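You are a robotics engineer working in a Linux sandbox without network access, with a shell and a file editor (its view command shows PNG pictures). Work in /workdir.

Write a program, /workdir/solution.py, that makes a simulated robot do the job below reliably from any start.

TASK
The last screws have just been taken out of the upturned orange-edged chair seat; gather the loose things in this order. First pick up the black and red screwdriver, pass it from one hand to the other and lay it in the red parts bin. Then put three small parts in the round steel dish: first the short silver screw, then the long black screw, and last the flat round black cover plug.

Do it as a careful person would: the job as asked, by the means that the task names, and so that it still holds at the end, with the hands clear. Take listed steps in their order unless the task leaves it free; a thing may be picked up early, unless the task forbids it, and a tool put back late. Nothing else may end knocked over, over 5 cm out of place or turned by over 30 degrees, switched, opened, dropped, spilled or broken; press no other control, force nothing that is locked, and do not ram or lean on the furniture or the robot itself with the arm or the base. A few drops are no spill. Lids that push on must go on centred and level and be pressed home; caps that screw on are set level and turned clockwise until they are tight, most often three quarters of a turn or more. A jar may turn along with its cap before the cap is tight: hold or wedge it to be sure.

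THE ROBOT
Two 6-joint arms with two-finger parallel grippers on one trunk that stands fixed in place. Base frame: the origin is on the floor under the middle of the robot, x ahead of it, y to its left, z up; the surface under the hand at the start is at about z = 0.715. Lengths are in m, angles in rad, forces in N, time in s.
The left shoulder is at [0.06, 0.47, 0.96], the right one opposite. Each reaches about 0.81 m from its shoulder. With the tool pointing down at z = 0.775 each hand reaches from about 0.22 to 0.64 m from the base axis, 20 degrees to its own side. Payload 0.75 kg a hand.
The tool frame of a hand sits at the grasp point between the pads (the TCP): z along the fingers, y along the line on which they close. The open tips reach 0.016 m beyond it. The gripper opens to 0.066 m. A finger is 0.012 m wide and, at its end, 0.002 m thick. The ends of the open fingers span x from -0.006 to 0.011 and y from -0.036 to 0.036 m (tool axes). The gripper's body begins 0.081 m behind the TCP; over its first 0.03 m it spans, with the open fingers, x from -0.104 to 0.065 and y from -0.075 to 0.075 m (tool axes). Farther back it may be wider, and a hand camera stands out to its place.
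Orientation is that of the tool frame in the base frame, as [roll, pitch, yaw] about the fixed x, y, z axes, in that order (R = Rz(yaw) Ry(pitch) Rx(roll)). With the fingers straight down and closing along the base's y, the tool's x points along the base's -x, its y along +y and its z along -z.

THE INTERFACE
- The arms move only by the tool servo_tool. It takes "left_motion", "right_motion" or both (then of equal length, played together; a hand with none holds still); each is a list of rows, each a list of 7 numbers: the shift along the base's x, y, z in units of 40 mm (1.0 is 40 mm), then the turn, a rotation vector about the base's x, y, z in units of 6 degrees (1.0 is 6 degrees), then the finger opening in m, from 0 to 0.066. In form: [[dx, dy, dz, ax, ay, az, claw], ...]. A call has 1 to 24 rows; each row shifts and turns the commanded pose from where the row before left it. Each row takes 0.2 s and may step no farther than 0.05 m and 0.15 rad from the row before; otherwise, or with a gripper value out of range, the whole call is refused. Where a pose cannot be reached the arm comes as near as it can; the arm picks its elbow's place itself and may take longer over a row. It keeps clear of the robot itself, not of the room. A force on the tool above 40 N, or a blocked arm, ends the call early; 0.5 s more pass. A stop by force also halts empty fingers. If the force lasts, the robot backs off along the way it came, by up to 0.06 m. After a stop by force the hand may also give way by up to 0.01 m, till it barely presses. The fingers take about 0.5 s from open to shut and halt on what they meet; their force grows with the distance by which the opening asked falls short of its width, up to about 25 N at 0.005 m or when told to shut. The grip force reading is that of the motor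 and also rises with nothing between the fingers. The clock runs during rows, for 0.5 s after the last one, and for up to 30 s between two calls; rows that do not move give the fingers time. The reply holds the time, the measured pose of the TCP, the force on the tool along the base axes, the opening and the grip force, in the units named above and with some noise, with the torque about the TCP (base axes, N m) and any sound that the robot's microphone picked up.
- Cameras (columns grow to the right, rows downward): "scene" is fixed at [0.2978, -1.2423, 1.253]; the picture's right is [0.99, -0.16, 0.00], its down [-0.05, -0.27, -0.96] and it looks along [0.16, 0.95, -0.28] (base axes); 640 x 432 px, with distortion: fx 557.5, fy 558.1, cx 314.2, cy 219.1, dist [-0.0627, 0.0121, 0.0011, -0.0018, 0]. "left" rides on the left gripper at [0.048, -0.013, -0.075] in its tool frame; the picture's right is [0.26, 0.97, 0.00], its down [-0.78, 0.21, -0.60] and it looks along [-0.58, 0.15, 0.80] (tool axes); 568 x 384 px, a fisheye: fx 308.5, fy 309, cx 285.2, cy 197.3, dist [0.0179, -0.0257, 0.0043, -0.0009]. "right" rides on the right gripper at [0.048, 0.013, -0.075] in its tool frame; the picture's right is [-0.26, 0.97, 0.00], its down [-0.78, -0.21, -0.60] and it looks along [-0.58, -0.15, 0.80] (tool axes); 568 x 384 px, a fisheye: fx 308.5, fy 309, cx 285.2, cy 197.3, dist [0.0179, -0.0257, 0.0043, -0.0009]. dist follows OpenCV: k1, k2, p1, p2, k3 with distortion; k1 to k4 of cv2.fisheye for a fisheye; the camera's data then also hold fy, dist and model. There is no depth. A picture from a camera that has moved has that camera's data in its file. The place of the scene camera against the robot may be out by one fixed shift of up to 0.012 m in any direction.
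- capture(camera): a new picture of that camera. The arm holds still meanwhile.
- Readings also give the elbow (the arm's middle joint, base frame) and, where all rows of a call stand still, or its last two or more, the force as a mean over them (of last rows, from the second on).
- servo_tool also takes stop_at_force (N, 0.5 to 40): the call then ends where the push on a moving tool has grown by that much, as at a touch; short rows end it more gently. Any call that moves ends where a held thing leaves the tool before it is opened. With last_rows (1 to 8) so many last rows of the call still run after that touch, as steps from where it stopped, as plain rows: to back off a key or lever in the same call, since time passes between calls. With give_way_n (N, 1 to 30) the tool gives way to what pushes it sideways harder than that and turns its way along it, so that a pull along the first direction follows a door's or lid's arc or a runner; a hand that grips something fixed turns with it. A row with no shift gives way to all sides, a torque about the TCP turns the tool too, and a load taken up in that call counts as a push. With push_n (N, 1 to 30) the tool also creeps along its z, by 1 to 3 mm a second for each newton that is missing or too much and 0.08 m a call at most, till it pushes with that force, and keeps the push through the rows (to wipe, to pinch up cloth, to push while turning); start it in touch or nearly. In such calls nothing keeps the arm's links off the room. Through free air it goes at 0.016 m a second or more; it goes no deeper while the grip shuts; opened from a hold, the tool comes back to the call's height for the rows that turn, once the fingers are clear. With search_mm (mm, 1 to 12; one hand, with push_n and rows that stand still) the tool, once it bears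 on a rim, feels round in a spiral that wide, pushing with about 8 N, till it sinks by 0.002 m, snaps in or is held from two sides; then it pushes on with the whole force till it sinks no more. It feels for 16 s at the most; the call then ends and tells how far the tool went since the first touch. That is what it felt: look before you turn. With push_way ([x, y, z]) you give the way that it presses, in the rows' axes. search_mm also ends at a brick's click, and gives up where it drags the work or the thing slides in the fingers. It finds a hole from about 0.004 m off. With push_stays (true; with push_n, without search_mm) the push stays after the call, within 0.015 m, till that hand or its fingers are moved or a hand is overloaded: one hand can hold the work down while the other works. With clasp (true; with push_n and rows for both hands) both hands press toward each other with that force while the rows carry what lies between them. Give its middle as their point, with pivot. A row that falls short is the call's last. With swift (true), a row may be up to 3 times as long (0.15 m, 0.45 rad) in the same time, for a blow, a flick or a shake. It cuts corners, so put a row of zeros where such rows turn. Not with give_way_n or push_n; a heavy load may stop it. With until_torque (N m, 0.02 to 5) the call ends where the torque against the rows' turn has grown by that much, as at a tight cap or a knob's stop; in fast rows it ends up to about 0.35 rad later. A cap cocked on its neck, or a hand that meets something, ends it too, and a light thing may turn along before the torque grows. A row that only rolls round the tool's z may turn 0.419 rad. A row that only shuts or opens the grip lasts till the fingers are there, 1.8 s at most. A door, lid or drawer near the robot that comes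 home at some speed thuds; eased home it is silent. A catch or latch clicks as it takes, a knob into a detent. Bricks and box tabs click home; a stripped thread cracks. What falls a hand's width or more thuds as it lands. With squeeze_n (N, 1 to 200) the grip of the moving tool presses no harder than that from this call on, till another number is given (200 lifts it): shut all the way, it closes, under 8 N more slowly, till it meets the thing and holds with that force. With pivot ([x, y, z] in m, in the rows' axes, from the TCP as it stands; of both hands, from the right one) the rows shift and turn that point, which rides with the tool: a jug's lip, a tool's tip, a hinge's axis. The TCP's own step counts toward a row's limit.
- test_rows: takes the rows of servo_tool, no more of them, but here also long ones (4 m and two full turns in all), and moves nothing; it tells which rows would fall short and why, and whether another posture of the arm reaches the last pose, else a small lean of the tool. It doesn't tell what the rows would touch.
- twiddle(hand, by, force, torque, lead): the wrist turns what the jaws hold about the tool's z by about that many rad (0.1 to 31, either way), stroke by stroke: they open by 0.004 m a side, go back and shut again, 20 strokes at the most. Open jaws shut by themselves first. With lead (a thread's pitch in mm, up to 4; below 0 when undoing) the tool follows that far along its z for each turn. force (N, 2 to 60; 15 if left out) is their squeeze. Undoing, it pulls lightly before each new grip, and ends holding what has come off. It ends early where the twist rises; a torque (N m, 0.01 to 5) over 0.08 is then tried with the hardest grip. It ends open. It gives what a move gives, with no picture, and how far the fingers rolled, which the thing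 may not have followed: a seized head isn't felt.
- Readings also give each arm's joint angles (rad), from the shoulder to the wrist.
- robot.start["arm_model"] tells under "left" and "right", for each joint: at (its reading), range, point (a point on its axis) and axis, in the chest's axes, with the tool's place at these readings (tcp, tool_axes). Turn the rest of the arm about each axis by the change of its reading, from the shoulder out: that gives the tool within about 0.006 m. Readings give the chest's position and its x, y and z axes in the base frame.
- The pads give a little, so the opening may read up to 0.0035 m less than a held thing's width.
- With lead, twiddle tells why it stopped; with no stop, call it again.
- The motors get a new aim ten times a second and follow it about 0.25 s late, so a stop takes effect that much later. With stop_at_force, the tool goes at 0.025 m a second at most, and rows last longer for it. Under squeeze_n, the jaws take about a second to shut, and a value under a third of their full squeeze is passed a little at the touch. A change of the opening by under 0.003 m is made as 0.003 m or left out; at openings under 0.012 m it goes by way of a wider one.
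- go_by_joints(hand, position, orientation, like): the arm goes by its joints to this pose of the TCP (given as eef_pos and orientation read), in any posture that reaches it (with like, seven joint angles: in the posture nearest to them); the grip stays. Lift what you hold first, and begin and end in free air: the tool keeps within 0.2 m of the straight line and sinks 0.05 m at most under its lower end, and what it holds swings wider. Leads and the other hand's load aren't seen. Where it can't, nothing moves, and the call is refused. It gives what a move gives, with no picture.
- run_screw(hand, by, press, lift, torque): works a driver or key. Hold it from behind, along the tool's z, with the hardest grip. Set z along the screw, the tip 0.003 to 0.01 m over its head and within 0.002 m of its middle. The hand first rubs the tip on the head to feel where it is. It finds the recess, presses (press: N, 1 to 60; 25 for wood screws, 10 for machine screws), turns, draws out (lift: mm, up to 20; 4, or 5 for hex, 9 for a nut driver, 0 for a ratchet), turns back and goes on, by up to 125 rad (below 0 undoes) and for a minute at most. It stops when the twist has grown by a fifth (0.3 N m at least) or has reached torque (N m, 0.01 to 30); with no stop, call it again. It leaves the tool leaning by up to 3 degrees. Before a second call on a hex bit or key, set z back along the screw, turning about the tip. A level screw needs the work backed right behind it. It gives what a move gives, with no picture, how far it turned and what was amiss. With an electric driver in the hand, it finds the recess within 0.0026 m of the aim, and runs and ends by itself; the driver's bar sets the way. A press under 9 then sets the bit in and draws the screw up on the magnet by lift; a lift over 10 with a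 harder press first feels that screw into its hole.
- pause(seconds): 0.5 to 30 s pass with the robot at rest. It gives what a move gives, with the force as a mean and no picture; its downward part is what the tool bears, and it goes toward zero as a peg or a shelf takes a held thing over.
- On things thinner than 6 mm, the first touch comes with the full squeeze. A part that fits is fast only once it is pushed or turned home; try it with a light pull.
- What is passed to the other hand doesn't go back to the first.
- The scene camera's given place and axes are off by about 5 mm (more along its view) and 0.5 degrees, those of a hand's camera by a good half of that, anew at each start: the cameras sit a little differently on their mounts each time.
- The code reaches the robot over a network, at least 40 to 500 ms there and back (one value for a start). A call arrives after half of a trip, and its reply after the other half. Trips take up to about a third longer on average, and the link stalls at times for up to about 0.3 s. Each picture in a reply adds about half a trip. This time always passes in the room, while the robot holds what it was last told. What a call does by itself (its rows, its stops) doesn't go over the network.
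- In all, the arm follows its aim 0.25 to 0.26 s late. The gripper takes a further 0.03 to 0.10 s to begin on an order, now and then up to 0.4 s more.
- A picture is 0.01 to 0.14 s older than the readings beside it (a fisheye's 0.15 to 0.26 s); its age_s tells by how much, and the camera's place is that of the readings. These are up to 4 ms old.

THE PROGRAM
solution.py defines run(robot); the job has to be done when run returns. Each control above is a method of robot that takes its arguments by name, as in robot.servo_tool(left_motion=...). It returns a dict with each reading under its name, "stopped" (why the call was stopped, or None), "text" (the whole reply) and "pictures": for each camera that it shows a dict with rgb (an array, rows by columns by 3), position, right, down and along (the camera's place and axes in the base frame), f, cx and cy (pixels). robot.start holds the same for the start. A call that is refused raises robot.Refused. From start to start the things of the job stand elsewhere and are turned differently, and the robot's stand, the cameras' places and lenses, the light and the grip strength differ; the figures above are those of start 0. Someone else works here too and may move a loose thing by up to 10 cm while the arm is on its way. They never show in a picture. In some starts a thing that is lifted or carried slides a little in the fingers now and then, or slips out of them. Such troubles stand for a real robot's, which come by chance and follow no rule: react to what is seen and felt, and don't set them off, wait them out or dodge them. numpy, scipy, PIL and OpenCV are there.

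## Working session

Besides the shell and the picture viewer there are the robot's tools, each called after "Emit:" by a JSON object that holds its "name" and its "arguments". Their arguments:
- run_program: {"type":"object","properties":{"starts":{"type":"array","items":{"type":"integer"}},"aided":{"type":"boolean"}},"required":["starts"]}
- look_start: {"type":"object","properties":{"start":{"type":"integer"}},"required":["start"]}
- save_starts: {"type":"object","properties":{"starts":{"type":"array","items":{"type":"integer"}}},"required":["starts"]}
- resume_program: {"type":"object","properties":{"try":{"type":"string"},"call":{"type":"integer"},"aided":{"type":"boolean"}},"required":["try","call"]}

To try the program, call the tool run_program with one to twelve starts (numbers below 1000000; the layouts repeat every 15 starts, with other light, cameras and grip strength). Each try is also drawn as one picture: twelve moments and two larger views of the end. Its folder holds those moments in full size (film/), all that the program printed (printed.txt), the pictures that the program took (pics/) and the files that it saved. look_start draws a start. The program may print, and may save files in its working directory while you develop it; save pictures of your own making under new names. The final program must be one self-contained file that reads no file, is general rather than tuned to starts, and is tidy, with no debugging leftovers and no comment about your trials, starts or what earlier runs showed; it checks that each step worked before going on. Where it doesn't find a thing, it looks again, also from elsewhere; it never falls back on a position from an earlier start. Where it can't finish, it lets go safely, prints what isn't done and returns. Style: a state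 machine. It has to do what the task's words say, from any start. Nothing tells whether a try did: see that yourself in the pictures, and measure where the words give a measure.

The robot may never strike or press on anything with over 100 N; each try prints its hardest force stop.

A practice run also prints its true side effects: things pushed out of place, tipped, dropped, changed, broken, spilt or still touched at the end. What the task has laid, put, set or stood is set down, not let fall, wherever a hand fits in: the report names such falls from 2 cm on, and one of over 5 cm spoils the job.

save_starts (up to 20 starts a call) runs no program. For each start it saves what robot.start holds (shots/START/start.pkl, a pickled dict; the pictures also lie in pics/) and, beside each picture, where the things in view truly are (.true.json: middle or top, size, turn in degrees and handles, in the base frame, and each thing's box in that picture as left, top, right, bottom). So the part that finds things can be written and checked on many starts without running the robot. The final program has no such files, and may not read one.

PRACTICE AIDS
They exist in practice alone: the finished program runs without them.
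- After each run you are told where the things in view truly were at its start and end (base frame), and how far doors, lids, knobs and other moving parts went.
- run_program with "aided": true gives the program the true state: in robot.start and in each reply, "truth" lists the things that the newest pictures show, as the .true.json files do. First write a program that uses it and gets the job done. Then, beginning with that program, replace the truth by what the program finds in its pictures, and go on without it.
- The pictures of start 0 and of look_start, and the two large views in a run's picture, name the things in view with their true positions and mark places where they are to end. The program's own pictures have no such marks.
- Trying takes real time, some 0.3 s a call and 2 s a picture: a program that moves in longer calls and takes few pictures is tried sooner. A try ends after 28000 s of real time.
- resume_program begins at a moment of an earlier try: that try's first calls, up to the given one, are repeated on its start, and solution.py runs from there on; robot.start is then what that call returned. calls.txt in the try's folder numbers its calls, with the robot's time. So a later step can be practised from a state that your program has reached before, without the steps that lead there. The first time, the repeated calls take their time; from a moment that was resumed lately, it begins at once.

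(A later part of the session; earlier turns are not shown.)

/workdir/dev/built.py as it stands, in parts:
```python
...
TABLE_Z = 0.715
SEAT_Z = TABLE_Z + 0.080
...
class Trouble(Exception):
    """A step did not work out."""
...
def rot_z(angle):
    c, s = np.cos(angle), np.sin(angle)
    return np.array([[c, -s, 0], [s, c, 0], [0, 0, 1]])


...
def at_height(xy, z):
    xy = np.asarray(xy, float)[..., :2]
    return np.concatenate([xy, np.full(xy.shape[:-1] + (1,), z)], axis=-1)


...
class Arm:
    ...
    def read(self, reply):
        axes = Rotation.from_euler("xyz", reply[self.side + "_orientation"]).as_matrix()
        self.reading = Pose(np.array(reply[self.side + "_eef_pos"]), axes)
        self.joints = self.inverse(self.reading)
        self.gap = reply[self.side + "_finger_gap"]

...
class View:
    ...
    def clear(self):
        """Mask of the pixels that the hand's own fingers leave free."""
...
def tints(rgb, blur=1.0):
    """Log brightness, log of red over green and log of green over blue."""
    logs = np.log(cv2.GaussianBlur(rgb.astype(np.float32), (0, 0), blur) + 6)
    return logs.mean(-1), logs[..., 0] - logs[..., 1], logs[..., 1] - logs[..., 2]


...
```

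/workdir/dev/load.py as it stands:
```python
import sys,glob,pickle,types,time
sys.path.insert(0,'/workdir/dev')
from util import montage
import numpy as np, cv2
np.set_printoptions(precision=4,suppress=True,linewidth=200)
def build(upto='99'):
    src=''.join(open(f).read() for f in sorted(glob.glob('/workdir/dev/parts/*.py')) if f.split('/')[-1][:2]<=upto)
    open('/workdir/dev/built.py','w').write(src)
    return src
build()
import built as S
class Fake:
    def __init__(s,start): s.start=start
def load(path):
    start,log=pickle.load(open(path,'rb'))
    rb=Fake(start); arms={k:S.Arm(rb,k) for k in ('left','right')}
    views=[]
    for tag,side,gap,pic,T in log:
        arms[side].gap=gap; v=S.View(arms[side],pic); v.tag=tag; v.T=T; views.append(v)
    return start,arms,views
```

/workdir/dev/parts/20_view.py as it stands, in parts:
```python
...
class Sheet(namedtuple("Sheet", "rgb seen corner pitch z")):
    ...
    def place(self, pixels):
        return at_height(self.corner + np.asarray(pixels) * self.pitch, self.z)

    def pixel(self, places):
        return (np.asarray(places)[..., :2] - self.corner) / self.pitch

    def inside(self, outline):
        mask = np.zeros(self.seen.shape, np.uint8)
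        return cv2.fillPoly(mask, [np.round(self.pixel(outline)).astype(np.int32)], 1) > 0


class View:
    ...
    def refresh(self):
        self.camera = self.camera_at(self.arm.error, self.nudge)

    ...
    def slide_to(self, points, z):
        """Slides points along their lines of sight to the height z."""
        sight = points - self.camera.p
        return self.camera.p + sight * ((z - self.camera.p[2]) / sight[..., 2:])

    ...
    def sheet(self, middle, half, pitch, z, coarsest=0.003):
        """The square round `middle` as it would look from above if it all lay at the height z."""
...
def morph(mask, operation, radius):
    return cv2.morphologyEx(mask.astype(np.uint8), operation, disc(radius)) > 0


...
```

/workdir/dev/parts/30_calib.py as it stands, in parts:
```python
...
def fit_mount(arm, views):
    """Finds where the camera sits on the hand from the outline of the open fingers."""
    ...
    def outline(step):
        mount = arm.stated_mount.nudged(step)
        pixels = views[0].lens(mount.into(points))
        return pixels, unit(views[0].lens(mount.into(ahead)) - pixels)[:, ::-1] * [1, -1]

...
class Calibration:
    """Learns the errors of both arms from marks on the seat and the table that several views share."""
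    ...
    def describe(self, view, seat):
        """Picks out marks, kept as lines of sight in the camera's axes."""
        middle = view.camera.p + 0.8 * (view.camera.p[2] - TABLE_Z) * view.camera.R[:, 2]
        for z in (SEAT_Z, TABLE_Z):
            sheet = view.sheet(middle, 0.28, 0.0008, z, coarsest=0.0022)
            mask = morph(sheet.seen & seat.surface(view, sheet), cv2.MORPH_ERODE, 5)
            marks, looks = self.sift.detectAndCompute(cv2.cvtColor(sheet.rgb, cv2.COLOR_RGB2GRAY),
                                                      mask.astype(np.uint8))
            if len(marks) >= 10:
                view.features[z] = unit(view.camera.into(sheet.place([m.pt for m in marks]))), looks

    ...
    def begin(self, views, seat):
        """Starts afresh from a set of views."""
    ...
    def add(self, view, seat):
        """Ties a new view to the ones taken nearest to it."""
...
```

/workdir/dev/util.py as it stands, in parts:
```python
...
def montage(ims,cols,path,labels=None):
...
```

View /workdir/dev/m.png

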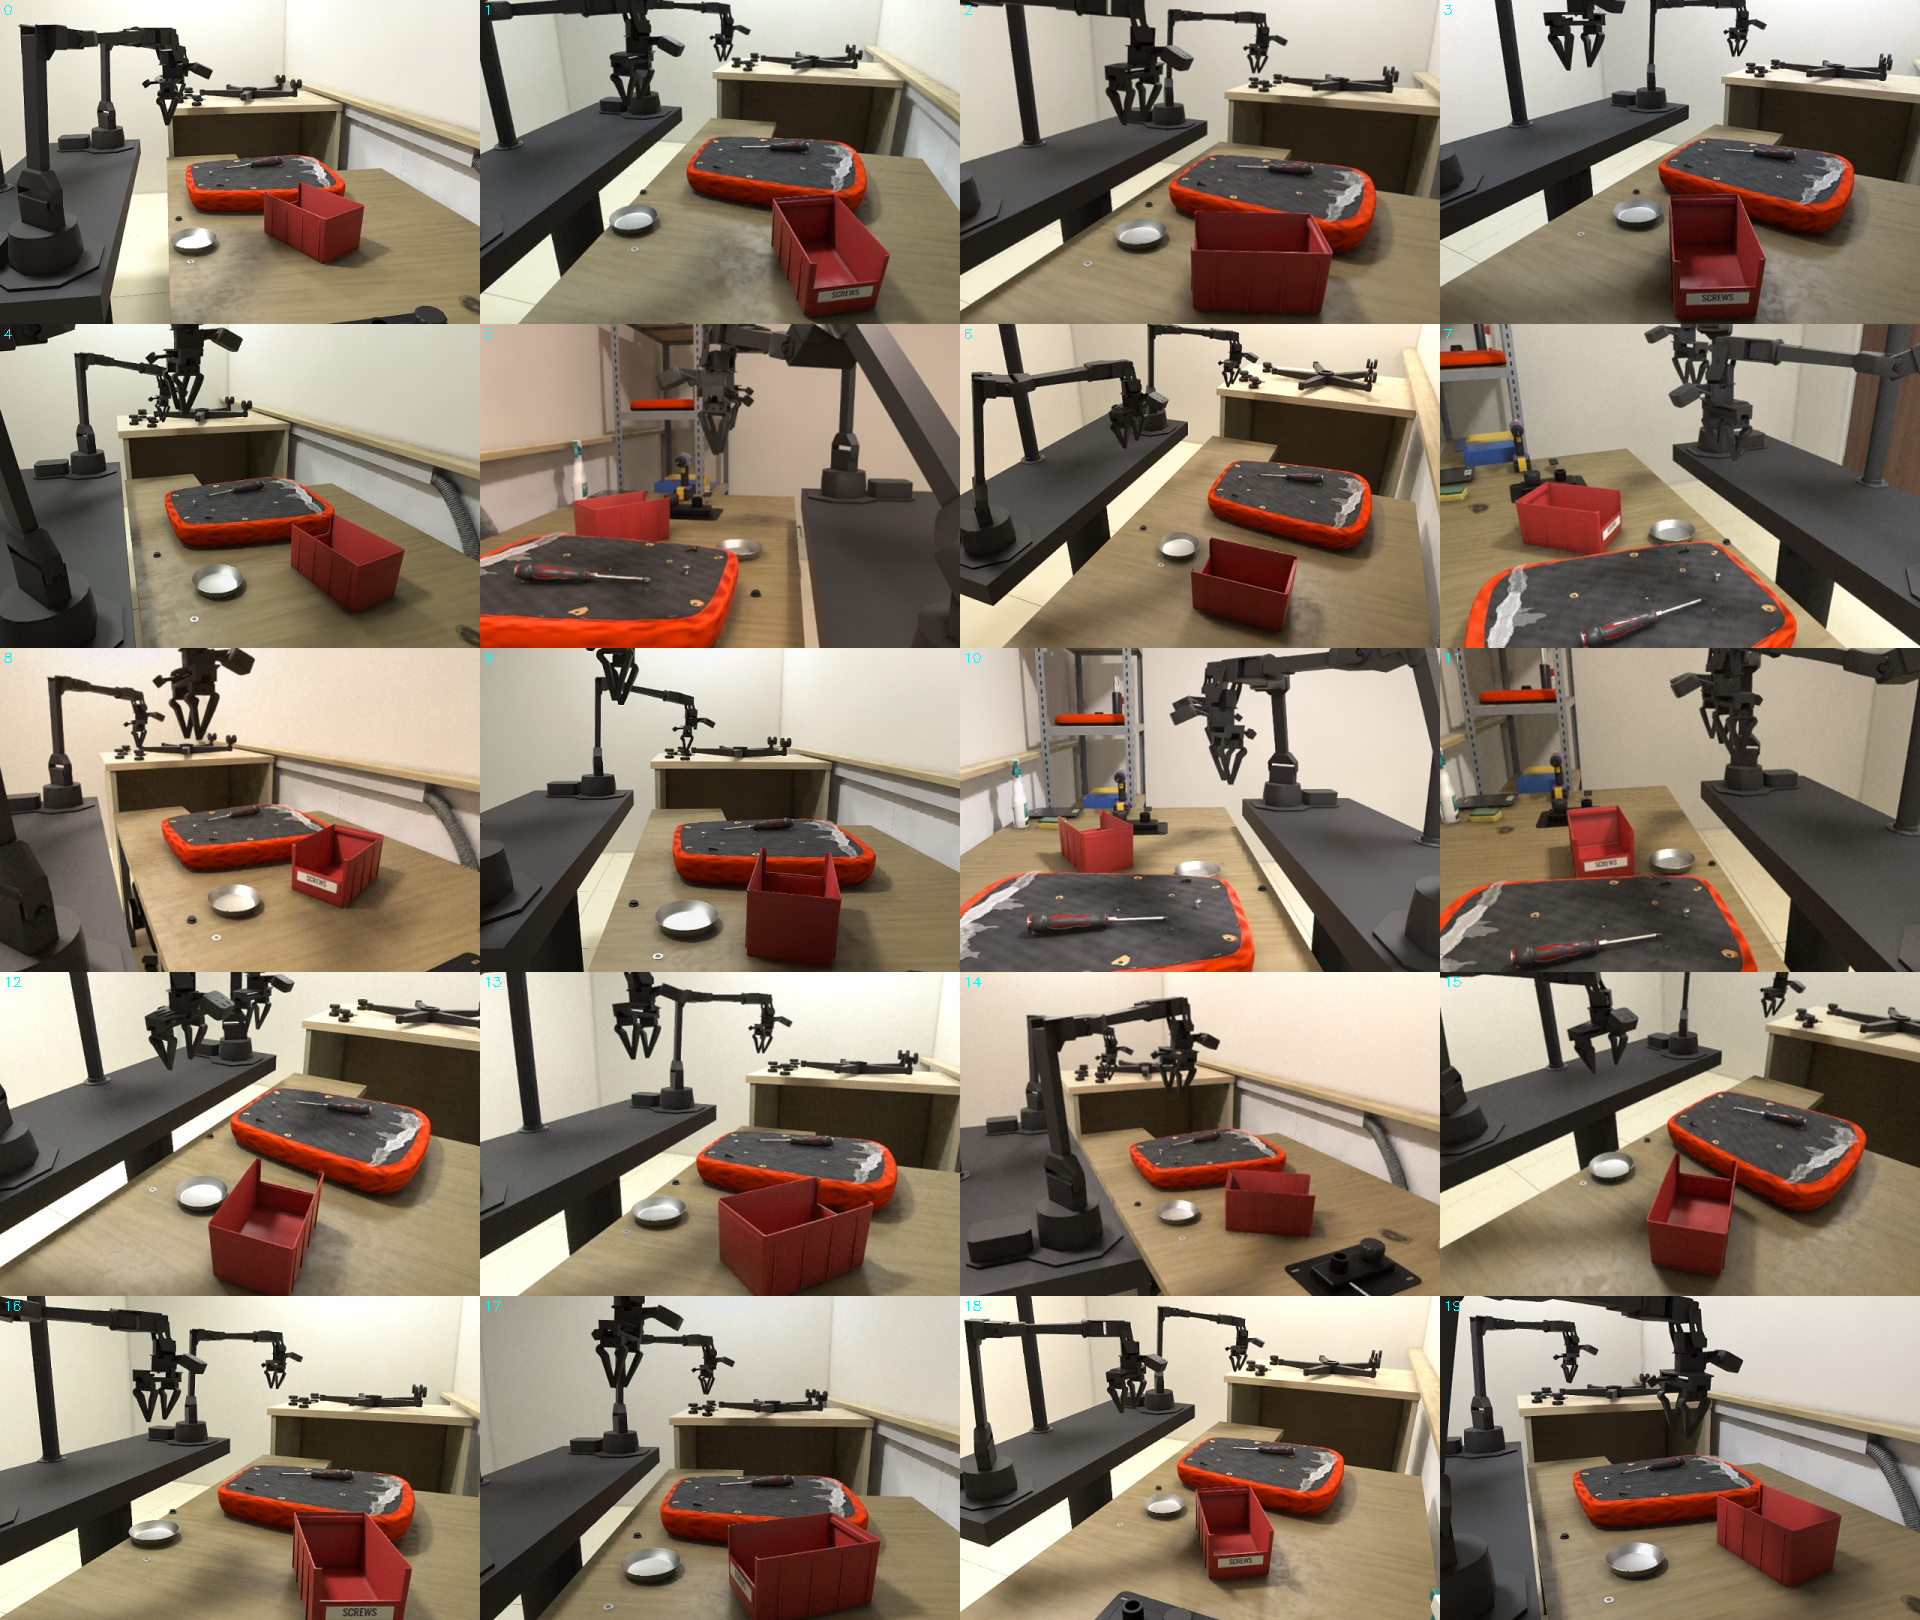

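```bash
cd /workdir/dev && cat > t3.py <<'EOF'
from load import *
ims=[]
for s in (1,5,6,9,12,3):
    start,arms,views=load('/workdir/runs/006_start%s/views.pkl'%s)
    for a in arms.values():
        H=np.zeros((300,300))
        for v in views:
            if v.arm is not a: continue
            l,rg,gb=S.tints(v.rgb); m=v.clear()>0
            H+=np.histogram2d(gb[m],rg[m],300,[[-0.5,2.5],[-0.5,2.5]])[0]
        im=cv2.applyColorMap((np.log1p(H)*25).clip(0,255).astype(np.uint8),cv2.COLORMAP_INFERNO)[...,::-1].copy()
        for k in range(0,300,50): im[k,::3]=120; im[::3,k]=120
        ims.append(im)
montage(ims,4,'/workdir/dev/m.png')
EOF
python t3.py
```

```text
(no output)
```

View /workdir/dev/m.png

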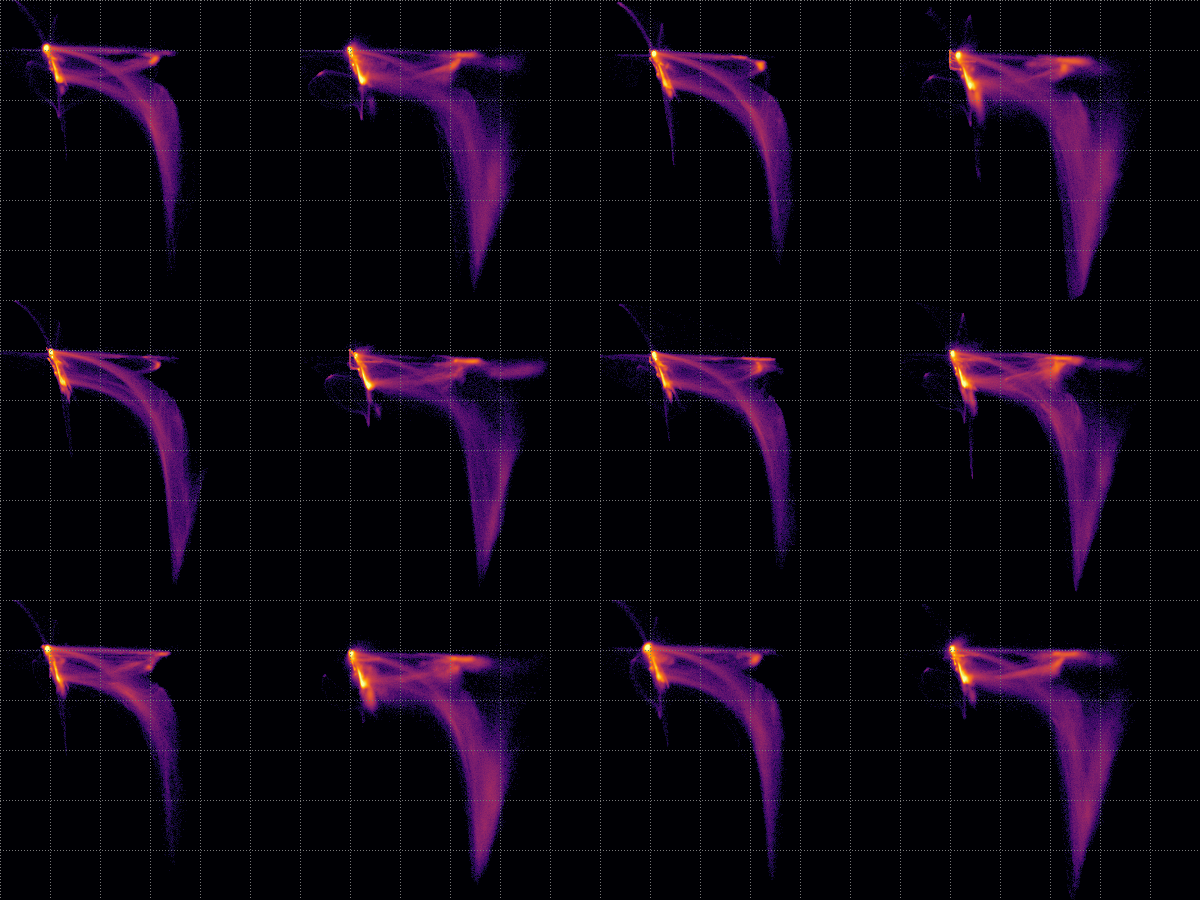

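```bash
cd /workdir/dev && python - <<'EOF'
import re
p='parts/20_view.py'; s=open(p).read()
s+='''

def colours(rgb):
    """Masks of the orange, the red and the wood-coloured pixels."""
    _, red, yellow = tints(rgb)
    return ((red > 0.7) & (yellow > 0.5), (red > 0.6) & (yellow < 0.3),
            (red > 0.02) & (red < 0.4) & (yellow > 0.17) & (yellow < 0.8))


def largest_patch(mask):
    count, labels, stats, _ = cv2.connectedComponentsWithStats(mask.astype(np.uint8))
    if count < 2:
        return mask
    return labels == 1 + stats[1:, cv2.CC_STAT_AREA].argmax()
'''
open(p,'w').write(s)
EOF
cat > parts/25_seat.py <<'EOF'


# ---------------------------------------------------------------- the seat

class Seat:
    """The seat as an upright prism, from the outline of its orange edge."""

    def __init__(self, views):
        sheets = [view.sheet((0.62, 0.1), 0.6, 0.004, SEAT_Z, coarsest=0.008) for view in views]
        seen = np.sum([sheet.seen for sheet in sheets], axis=0)
        orange, red, wood = np.sum([np.array(colours(sheet.rgb)) & sheet.seen for sheet in sheets], axis=0)
        edge = morph((orange > 0) & (red <= orange), cv2.MORPH_OPEN, 1)
        if edge.sum() < 300:
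            raise Trouble("the seat is not in sight")
        within = sheets[0].inside(self.hull(sheets[0], edge)) & (wood <= 0.2 * seen)
        self.outline = self.hull(sheets[0], largest_patch(morph(within, cv2.MORPH_OPEN, 8)))
        self.middle = (self.outline.min(0) + self.outline.max(0)) / 2
        self.normals = np.array([rot_z(a)[:2, 0] for a in np.linspace(0, 2 * np.pi, 32, endpoint=False)])
        self.extents = (self.outline @ self.normals.T).max(0)

    @staticmethod
    def hull(sheet, mask):
        return sheet.place(cv2.convexHull(cv2.findNonZero(mask.astype(np.uint8)))[:, 0])[:, :2]

    def beyond(self, points):
        """How far points lie outside the outline, seen from above."""
        return (points[..., :2] @ self.normals.T - self.extents).max(-1)

    def ground(self, point):
        return SEAT_Z if self.beyond(point) < 0 else TABLE_Z

    def surface(self, view, sheet, margin=0.03):
        """The part of a sheet that shows the seat's fabric or the bare table, whichever it is drawn on."""
        if sheet.z >= SEAT_Z:
            free = sheet.inside(self.outline)
        else:
            shadow = np.vstack([self.outline, view.slide_to(at_height(self.outline, SEAT_Z), sheet.z)[:, :2]])
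            free = ~sheet.inside(cv2.convexHull(shadow.astype(np.float32))[:, 0])
        return cv2.distanceTransform(free.astype(np.uint8), cv2.DIST_L2, 3) * sheet.pitch > margin
EOF
python - <<'EOF'
p='/workdir/dev/parts/30_calib.py'; s=open(p).read()
s=s.replace('''            mask = morph(sheet.seen & seat.surface(view, sheet), cv2.MORPH_ERODE, 5)
''','''            flat = morph(colours(sheet.rgb)[2], cv2.MORPH_OPEN, 12) == (z == TABLE_Z)
            mask = morph(sheet.seen & flat & seat.surface(view, sheet), cv2.MORPH_ERODE, 5)
''')
open(p,'w').write(s)
EOF
cat > t4.py <<'EOF'
from load import *
ims=[]
for s in sys.argv[1:]:
    start,arms,views=load('/workdir/runs/006_start%s/views.pkl'%s)
    sv=[v for v in views if v.tag=='survey']
    for a in arms.values(): S.fit_mount(a,[v for v in sv if v.arm is a])
    for v in views: v.refresh()
    t=time.time(); seat=S.Seat(sv); t1=time.time()
    C=S.Calibration(list(arms.values())); C.begin(sv,seat); t2=time.time()
    seat2=S.Seat(sv)
    print(s,'t',t1-t,t2-t1,'pairs',len(np.unique(C.pairs,axis=0)),len(C.pairs),(C.heights==S.TABLE_Z).sum(),'seat',seat2.middle,np.ptp(seat2.outline,axis=0))
    for a in arms.values(): print('  ',a.error*1000)
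    t=time.time()
    for v in views:
        if v.tag!='survey': v.refresh(); C.add(v,seat2)
    print('  add',(time.time()-t)/(len(views)-11))
    for a in arms.values(): print('  ',a.error*1000)
    shs=[v.sheet((0.55,0.0),0.55,0.002,S.SEAT_Z,0.006) for v in sv]
    A=np.ma.median(np.ma.array([x.rgb for x in shs],mask=np.array([np.dstack([~x.seen]*3) for x in shs])),axis=0).filled(0).astype(np.uint8)
    for o,c in ((seat,(0,0,255)),(seat2,(0,255,0))): cv2.polylines(A,[shs[0].pixel(o.outline).astype(np.int32)],True,c)
    ims.append(A)
    for v in views: v.features={}
    pickle.dump((start,arms,views,seat2),open(f'/workdir/dev/cal_{s}.pkl','wb'))
montage(ims,3,'/workdir/dev/m.png',sys.argv[1:])
EOF
python t4.py 1 5 6 9 12 3
```

```text
1 t 0.19336295127868652 4.2644782066345215 pairs 3 28 0 seat [0.614 0.194] [0.524 0.428]
   [ -3.8784   0.0545   2.5769  54.7042  15.1762 -96.5544  -0.0983   0.4949   0.0366  -0.8568  -0.1405   0.1921   0.2734]
   [ -4.8256   3.2445   3.7562  10.5186  32.7209 -28.3667   0.0984  -0.4949  -0.2071  -1.9297  -1.2273   0.4712  -0.1184]
  add 0.47777354149591356
   [ -11.8175    1.1879   -2.9804   56.3962   13.9832 -106.1297    0.0056    1.0807   -0.53     -2.6126    1.5345   -1.833     0.1512]
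   [-11.7813  -0.8034   3.5097  13.4201  33.6543 -34.2677  -0.004   -1.0826  -0.633   -1.4476  -0.4045   0.2354   0.0576]
5 t 0.18912529945373535 4.493116855621338 pairs 10 104 0 seat [0.58  0.098] [0.528 0.436]
   [ 14.1238  -1.4615   3.7356 -47.6135 -11.5877  43.348   -0.0932  -1.1734  -0.2094   3.7423  -1.3494   0.8637  -0.2442]
   [ 13.2274   2.3205   3.6727 -56.1339   8.8114 -20.8545   0.093    1.1736  -0.0163   2.0395   1.1415  -0.4154  -0.3135]
  add 0.528774082660675
   [ 16.6885   3.0074   3.8802 -48.6626 -11.2699  44.014   -0.2699  -0.9222   0.9333   2.0329  -1.1511  -0.5133  -1.0158]
   [ 14.0938   5.5703   5.4966 -53.962    4.6533 -17.0666   0.2686   0.9218   1.1006   1.3736  -1.4148  -2.0911  -0.4308]
6 t 0.1782855987548828 4.533308506011963 pairs 9 109 0 seat [0.708 0.2  ] [0.528 0.424]
   [-8.1567 -4.0251 -5.3089 33.4286  3.8164  4.6711  1.3544  0.4257 -1.0994  1.0382  2.9121  0.5881 -1.1665]
   [  4.8793  -0.2732   1.2926 -31.2964  -8.3313 -10.888   -1.3543  -0.4257  -0.3925  -3.877    0.3998  -0.6485  -0.0789]
  add 0.5151879654990302
   [-7.5772 -0.9327 -5.1743 32.6621  4.0674  5.0141  1.3449  0.2713 -0.6761 -0.7029  2.5141 -0.515  -1.5472]
   [  5.3741   1.2225   2.2508 -28.0108 -12.6171 -10.3165  -1.3456  -0.2709  -0.6434  -3.7233   0.3847  -0.6443  -0.0904]
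9 t 0.16450905799865723 4.7034642696380615 pairs 11 131 0 seat [0.622 0.014] [0.524 0.428]
   [ 10.3458   0.7062   2.7861 -36.8203   3.7869   1.9433  -0.5975  -0.4679   0.0447   0.5587  -1.3277   2.6162  -0.6397]
   [  4.5925   1.4918   0.518  -22.6968  22.7612 -21.7714   0.5974   0.4682   0.6547   2.3563  -0.4849   2.2611  -0.1327]
  add 0.5625845491886139
   [ 12.588    4.0903  -2.254  -35.4237   9.2205  -1.2889  -0.7385  -0.6986  -1.0626   0.5962  -1.9187  -0.0285  -1.1576]
   [  5.4807   3.9829  -5.8529 -22.5662  28.2827 -19.0649   0.7372   0.6964  -0.2023  -1.1037  -2.5613   1.4738  -0.4311]
12 t 0.16849541664123535 4.807273626327515 pairs 8 86 0 seat [0.546 0.212] [0.516 0.424]
   [  4.4687  -4.3622   4.8429  -9.8826 -17.7919  -0.3396  -2.5271   1.6697  -0.5228  -6.7623   0.6788  -2.9577   0.0411]
   [-19.8494   0.8741  -1.4699  91.6278  -2.223  -42.2289   2.5274  -1.6697  -0.2189  -0.187   -1.8627   0.7872   0.0137]
  add 0.5639255273909796
   [  3.0151   4.2438  -5.5543  -9.7328 -16.4785  -8.7639  -3.3132   2.0097   0.4309  -1.9919   2.3724  -4.101   -0.7362]
   [-28.8682  -1.4274  -0.7297  98.2791  -7.3623 -48.8079   3.3146  -2.0103   0.0776  -5.7065   2.1679   1.0109  -0.1134]
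3 t 0.1719801425933838 5.009819507598877 pairs 1 9 0 seat [0.666 0.15 ] [0.58 0.46]
   [ -9.2808  -5.709   -6.8627  34.6688 -30.7951  31.0048   1.5016   0.7916   1.0043   1.9993   0.6262   0.5176  -0.2222]
   [  5.1731   2.6961   3.8055 -74.7865 -29.6209 -50.0308  -1.5016  -0.7916  -1.164   -5.9101   0.6449  -1.1033  -0.3029]
  add 0.5473388036092123
   [-14.3621   1.0201   3.3895  51.0973  -8.7303   3.7119   1.8517   0.5248   0.5227  -0.5318  -0.8161  -0.5852  -0.5594]
   [  3.4695   0.407    2.0538 -13.9577 -13.723  -30.0428  -1.8521  -0.5267  -0.6347  -3.8485   0.886   -0.1146  -0.2942]
```

View /workdir/dev/m.png

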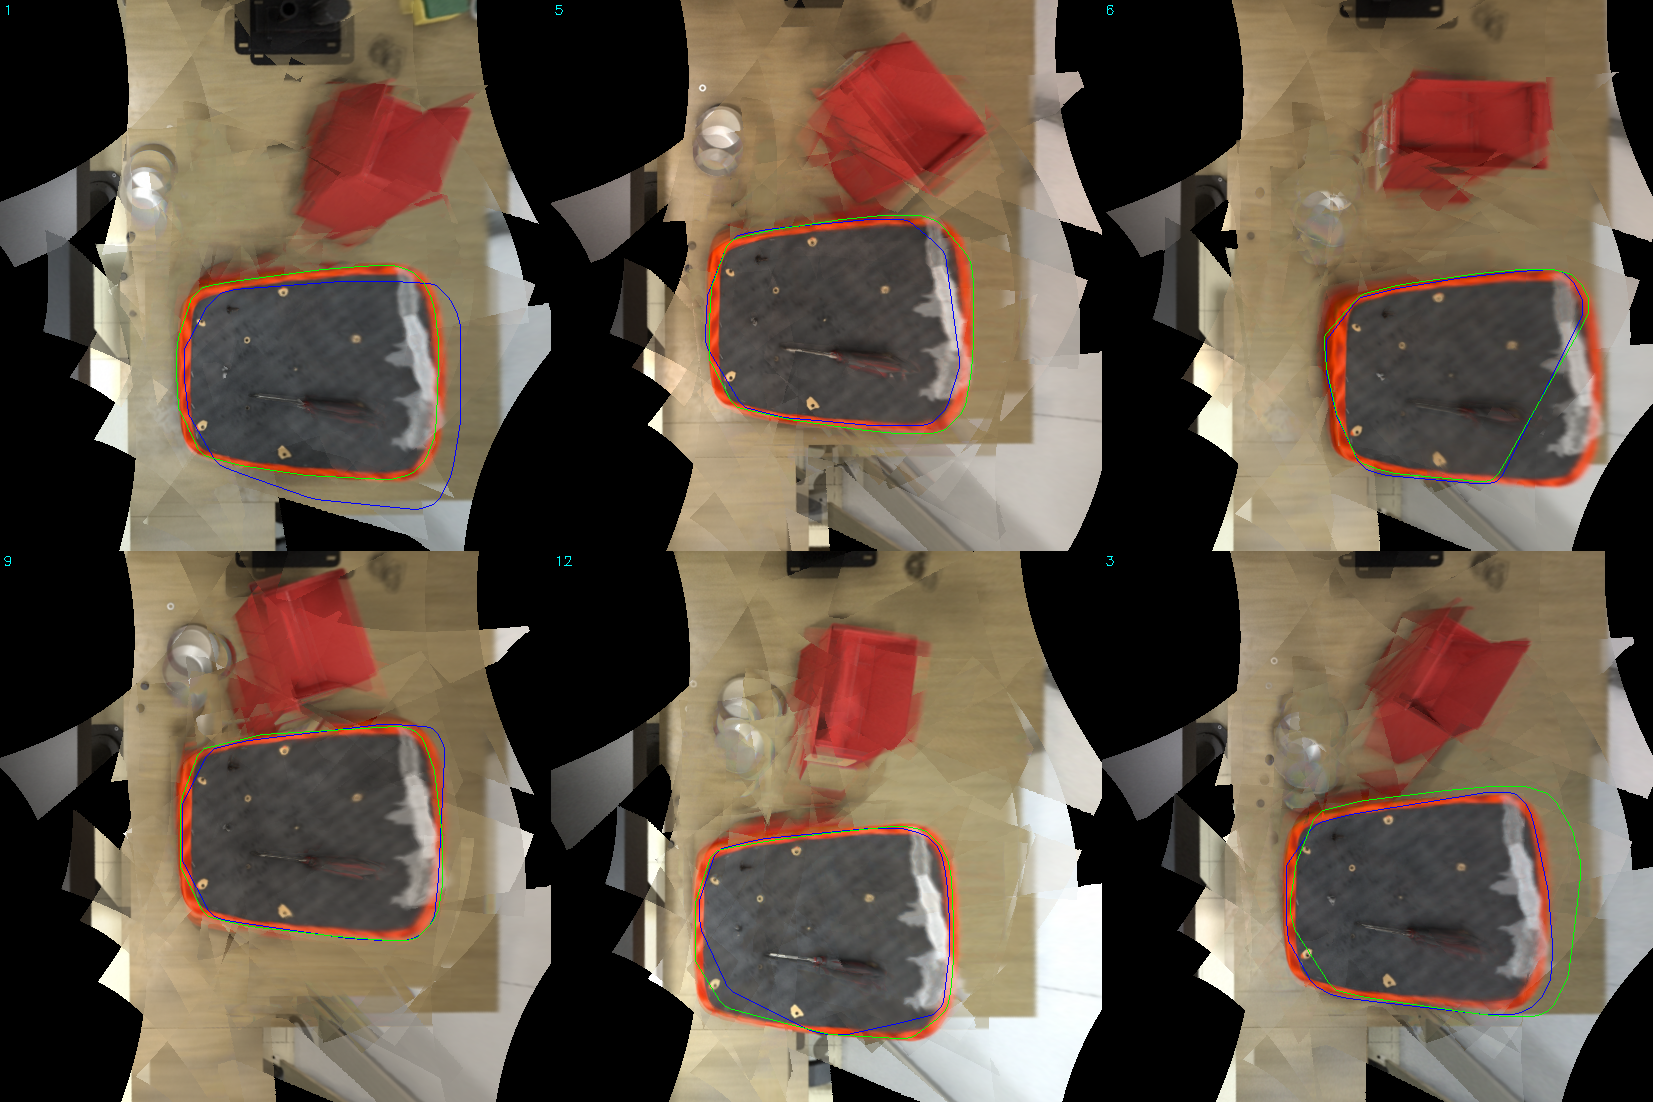

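```bash
cd /workdir/dev && sed -n 1,50p ba0.py; cat > t5.py <<'EOF'
from load import *
start,arms,views,seat=pickle.load(open('/workdir/dev/cal_%s.pkl'%sys.argv[1],'rb'))
ims=[]
for k,z,c in ((1,S.SEAT_Z,(0.55,0.15)),(2,S.SEAT_Z,(0.55,0.15)),(4,S.SEAT_Z,(0.55,0.15)),(8,S.SEAT_Z,(0.55,0.15)),(0,S.TABLE_Z,(0.42,-0.25)),(6,S.TABLE_Z,(0.42,-0.25)),(7,S.TABLE_Z,(0.42,-0.25)),(10,S.TABLE_Z,(0.42,-0.25))):
    sh=views[k].sheet(c,0.22,0.001,z)
    g=S.tints(sh.rgb,1.0)[0]; g=g-cv2.GaussianBlur(g,(0,0),6)
    ims.append(((128+g*1500).clip(0,255)*sh.seen).astype(np.uint8))
montage(ims,4,'/workdir/dev/m.png')
EOF
python t5.py 3
```

```text
import sys; sys.path.insert(0,'dev')
from util import *; from kin import *
from scipy.optimize import least_squares
from scipy.sparse import lil_matrix
np.set_printoptions(precision=2,suppress=True,linewidth=200)
Z=0.795; RES=0.0008
def load(path):
    L=pickle.load(open(path,'rb')); V=[]; T={}
    for h in ('left','right'):
        W=[]
        for t,r,c in L:
            for th in r['truth']: T[th['name']]=th['centre']
            if t.startswith('go'): last=r
            if t=='cap' and h in r['pictures'] and last[h+'_finger_gap']>0.06: W.append(dict(h=h,p=r['pictures'][h],r=last,cmd=c[h]))
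        W=W[:-1]
        m=np.percentile([w['p']['rgb'].max(2) for w in W],85,axis=0)>85
        m=cv2.erode(cv2.morphologyEx(m.astype(np.uint8),cv2.MORPH_OPEN,np.ones((9,9))),np.ones((7,7)))
        for w in W: w['m']=m
        V+=W
    return V,T,L
def rect(p,m,o,n=(700,580)):
    gx,gy=np.meshgrid(np.arange(n[0]),np.arange(n[1])); X=np.c_[o[0]+gx.ravel()*RES,o[1]+gy.ravel()*RES,np.full(gx.size,Z)]
    Xc=(X-p['position'])@camR(p)
    U=proj_c(p,Xc).reshape(n[1],n[0],2).astype(np.float32)
    d=np.linalg.norm(Xc,axis=1)
    ok=((Xc[:,2]>0.35*d)&(d*d/(p['position'][2]-Z)<0.65)).reshape(n[1],n[0])
    return cv2.remap(p['rgb'],U,None,cv2.INTER_CUBIC),cv2.remap(m,U,None,cv2.INTER_NEAREST)*ok.astype(np.uint8)
def solve(path):
    V,T,L=load(path); o=np.array(T['chair seat'][:2])-[0.28,0.232]
    sift=cv2.SIFT_create(contrastThreshold=0.006)
    for v in V:
        im,m=rect(v['p'],v['m'],o)
        inner=np.zeros_like(m); inner[45:-45,50:-50]=1
        m=cv2.erode(m*inner*(im[...,0].astype(int)<im[...,1]*1.6+10).astype(np.uint8),np.ones((9,9)))
        k,d=sift.detectAndCompute(cv2.cvtColor(im,cv2.COLOR_RGB2GRAY),m)
        v['xy']=np.array([q.pt for q in k]).reshape(-1,2)*RES+o; v['d']=d
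        v['ray']=(np.c_[v['xy'],np.full(len(k),Z)]-v['p']['position'])@camR(v['p'])
    M=[]; bf=cv2.BFMatcher()
    for i,a in enumerate(V):
        for j,b in enumerate(V[:i]):
            if len(a['xy'])<8 or len(b['xy'])<8: continue
            mm=np.array([(x.queryIdx,x.trainIdx) for x,y in bf.knnMatch(a['d'],b['d'],k=2) if x.distance<0.8*y.distance and np.linalg.norm(a['xy'][x.queryIdx]-b['xy'][x.trainIdx])<0.06])
            if len(mm)<10: continue
            H,inl=cv2.findHomography(a['xy'][mm[:,0]],b['xy'][mm[:,1]],cv2.RANSAC,0.001)
            if H is None or inl.sum()<10: continue
            mm=mm[inl.ravel()>0]; mm=mm[np.random.permutation(len(mm))[:30]]
            M+=[(i,j,*a['ray'][x],*b['ray'][y]) for x,y in mm]
    M=np.array(M); I=M[:,0].astype(int); J=M[:,1].astype(int)
    C0=np.array([v['p']['position'] for v in V]); R0=np.array([camR(v['p']) for v in V])
    def poses(x): x=x.reshape(-1,6); return C0+x[:,:3],Rot.from_rotvec(x[:,3:]).as_matrix()@R0
```

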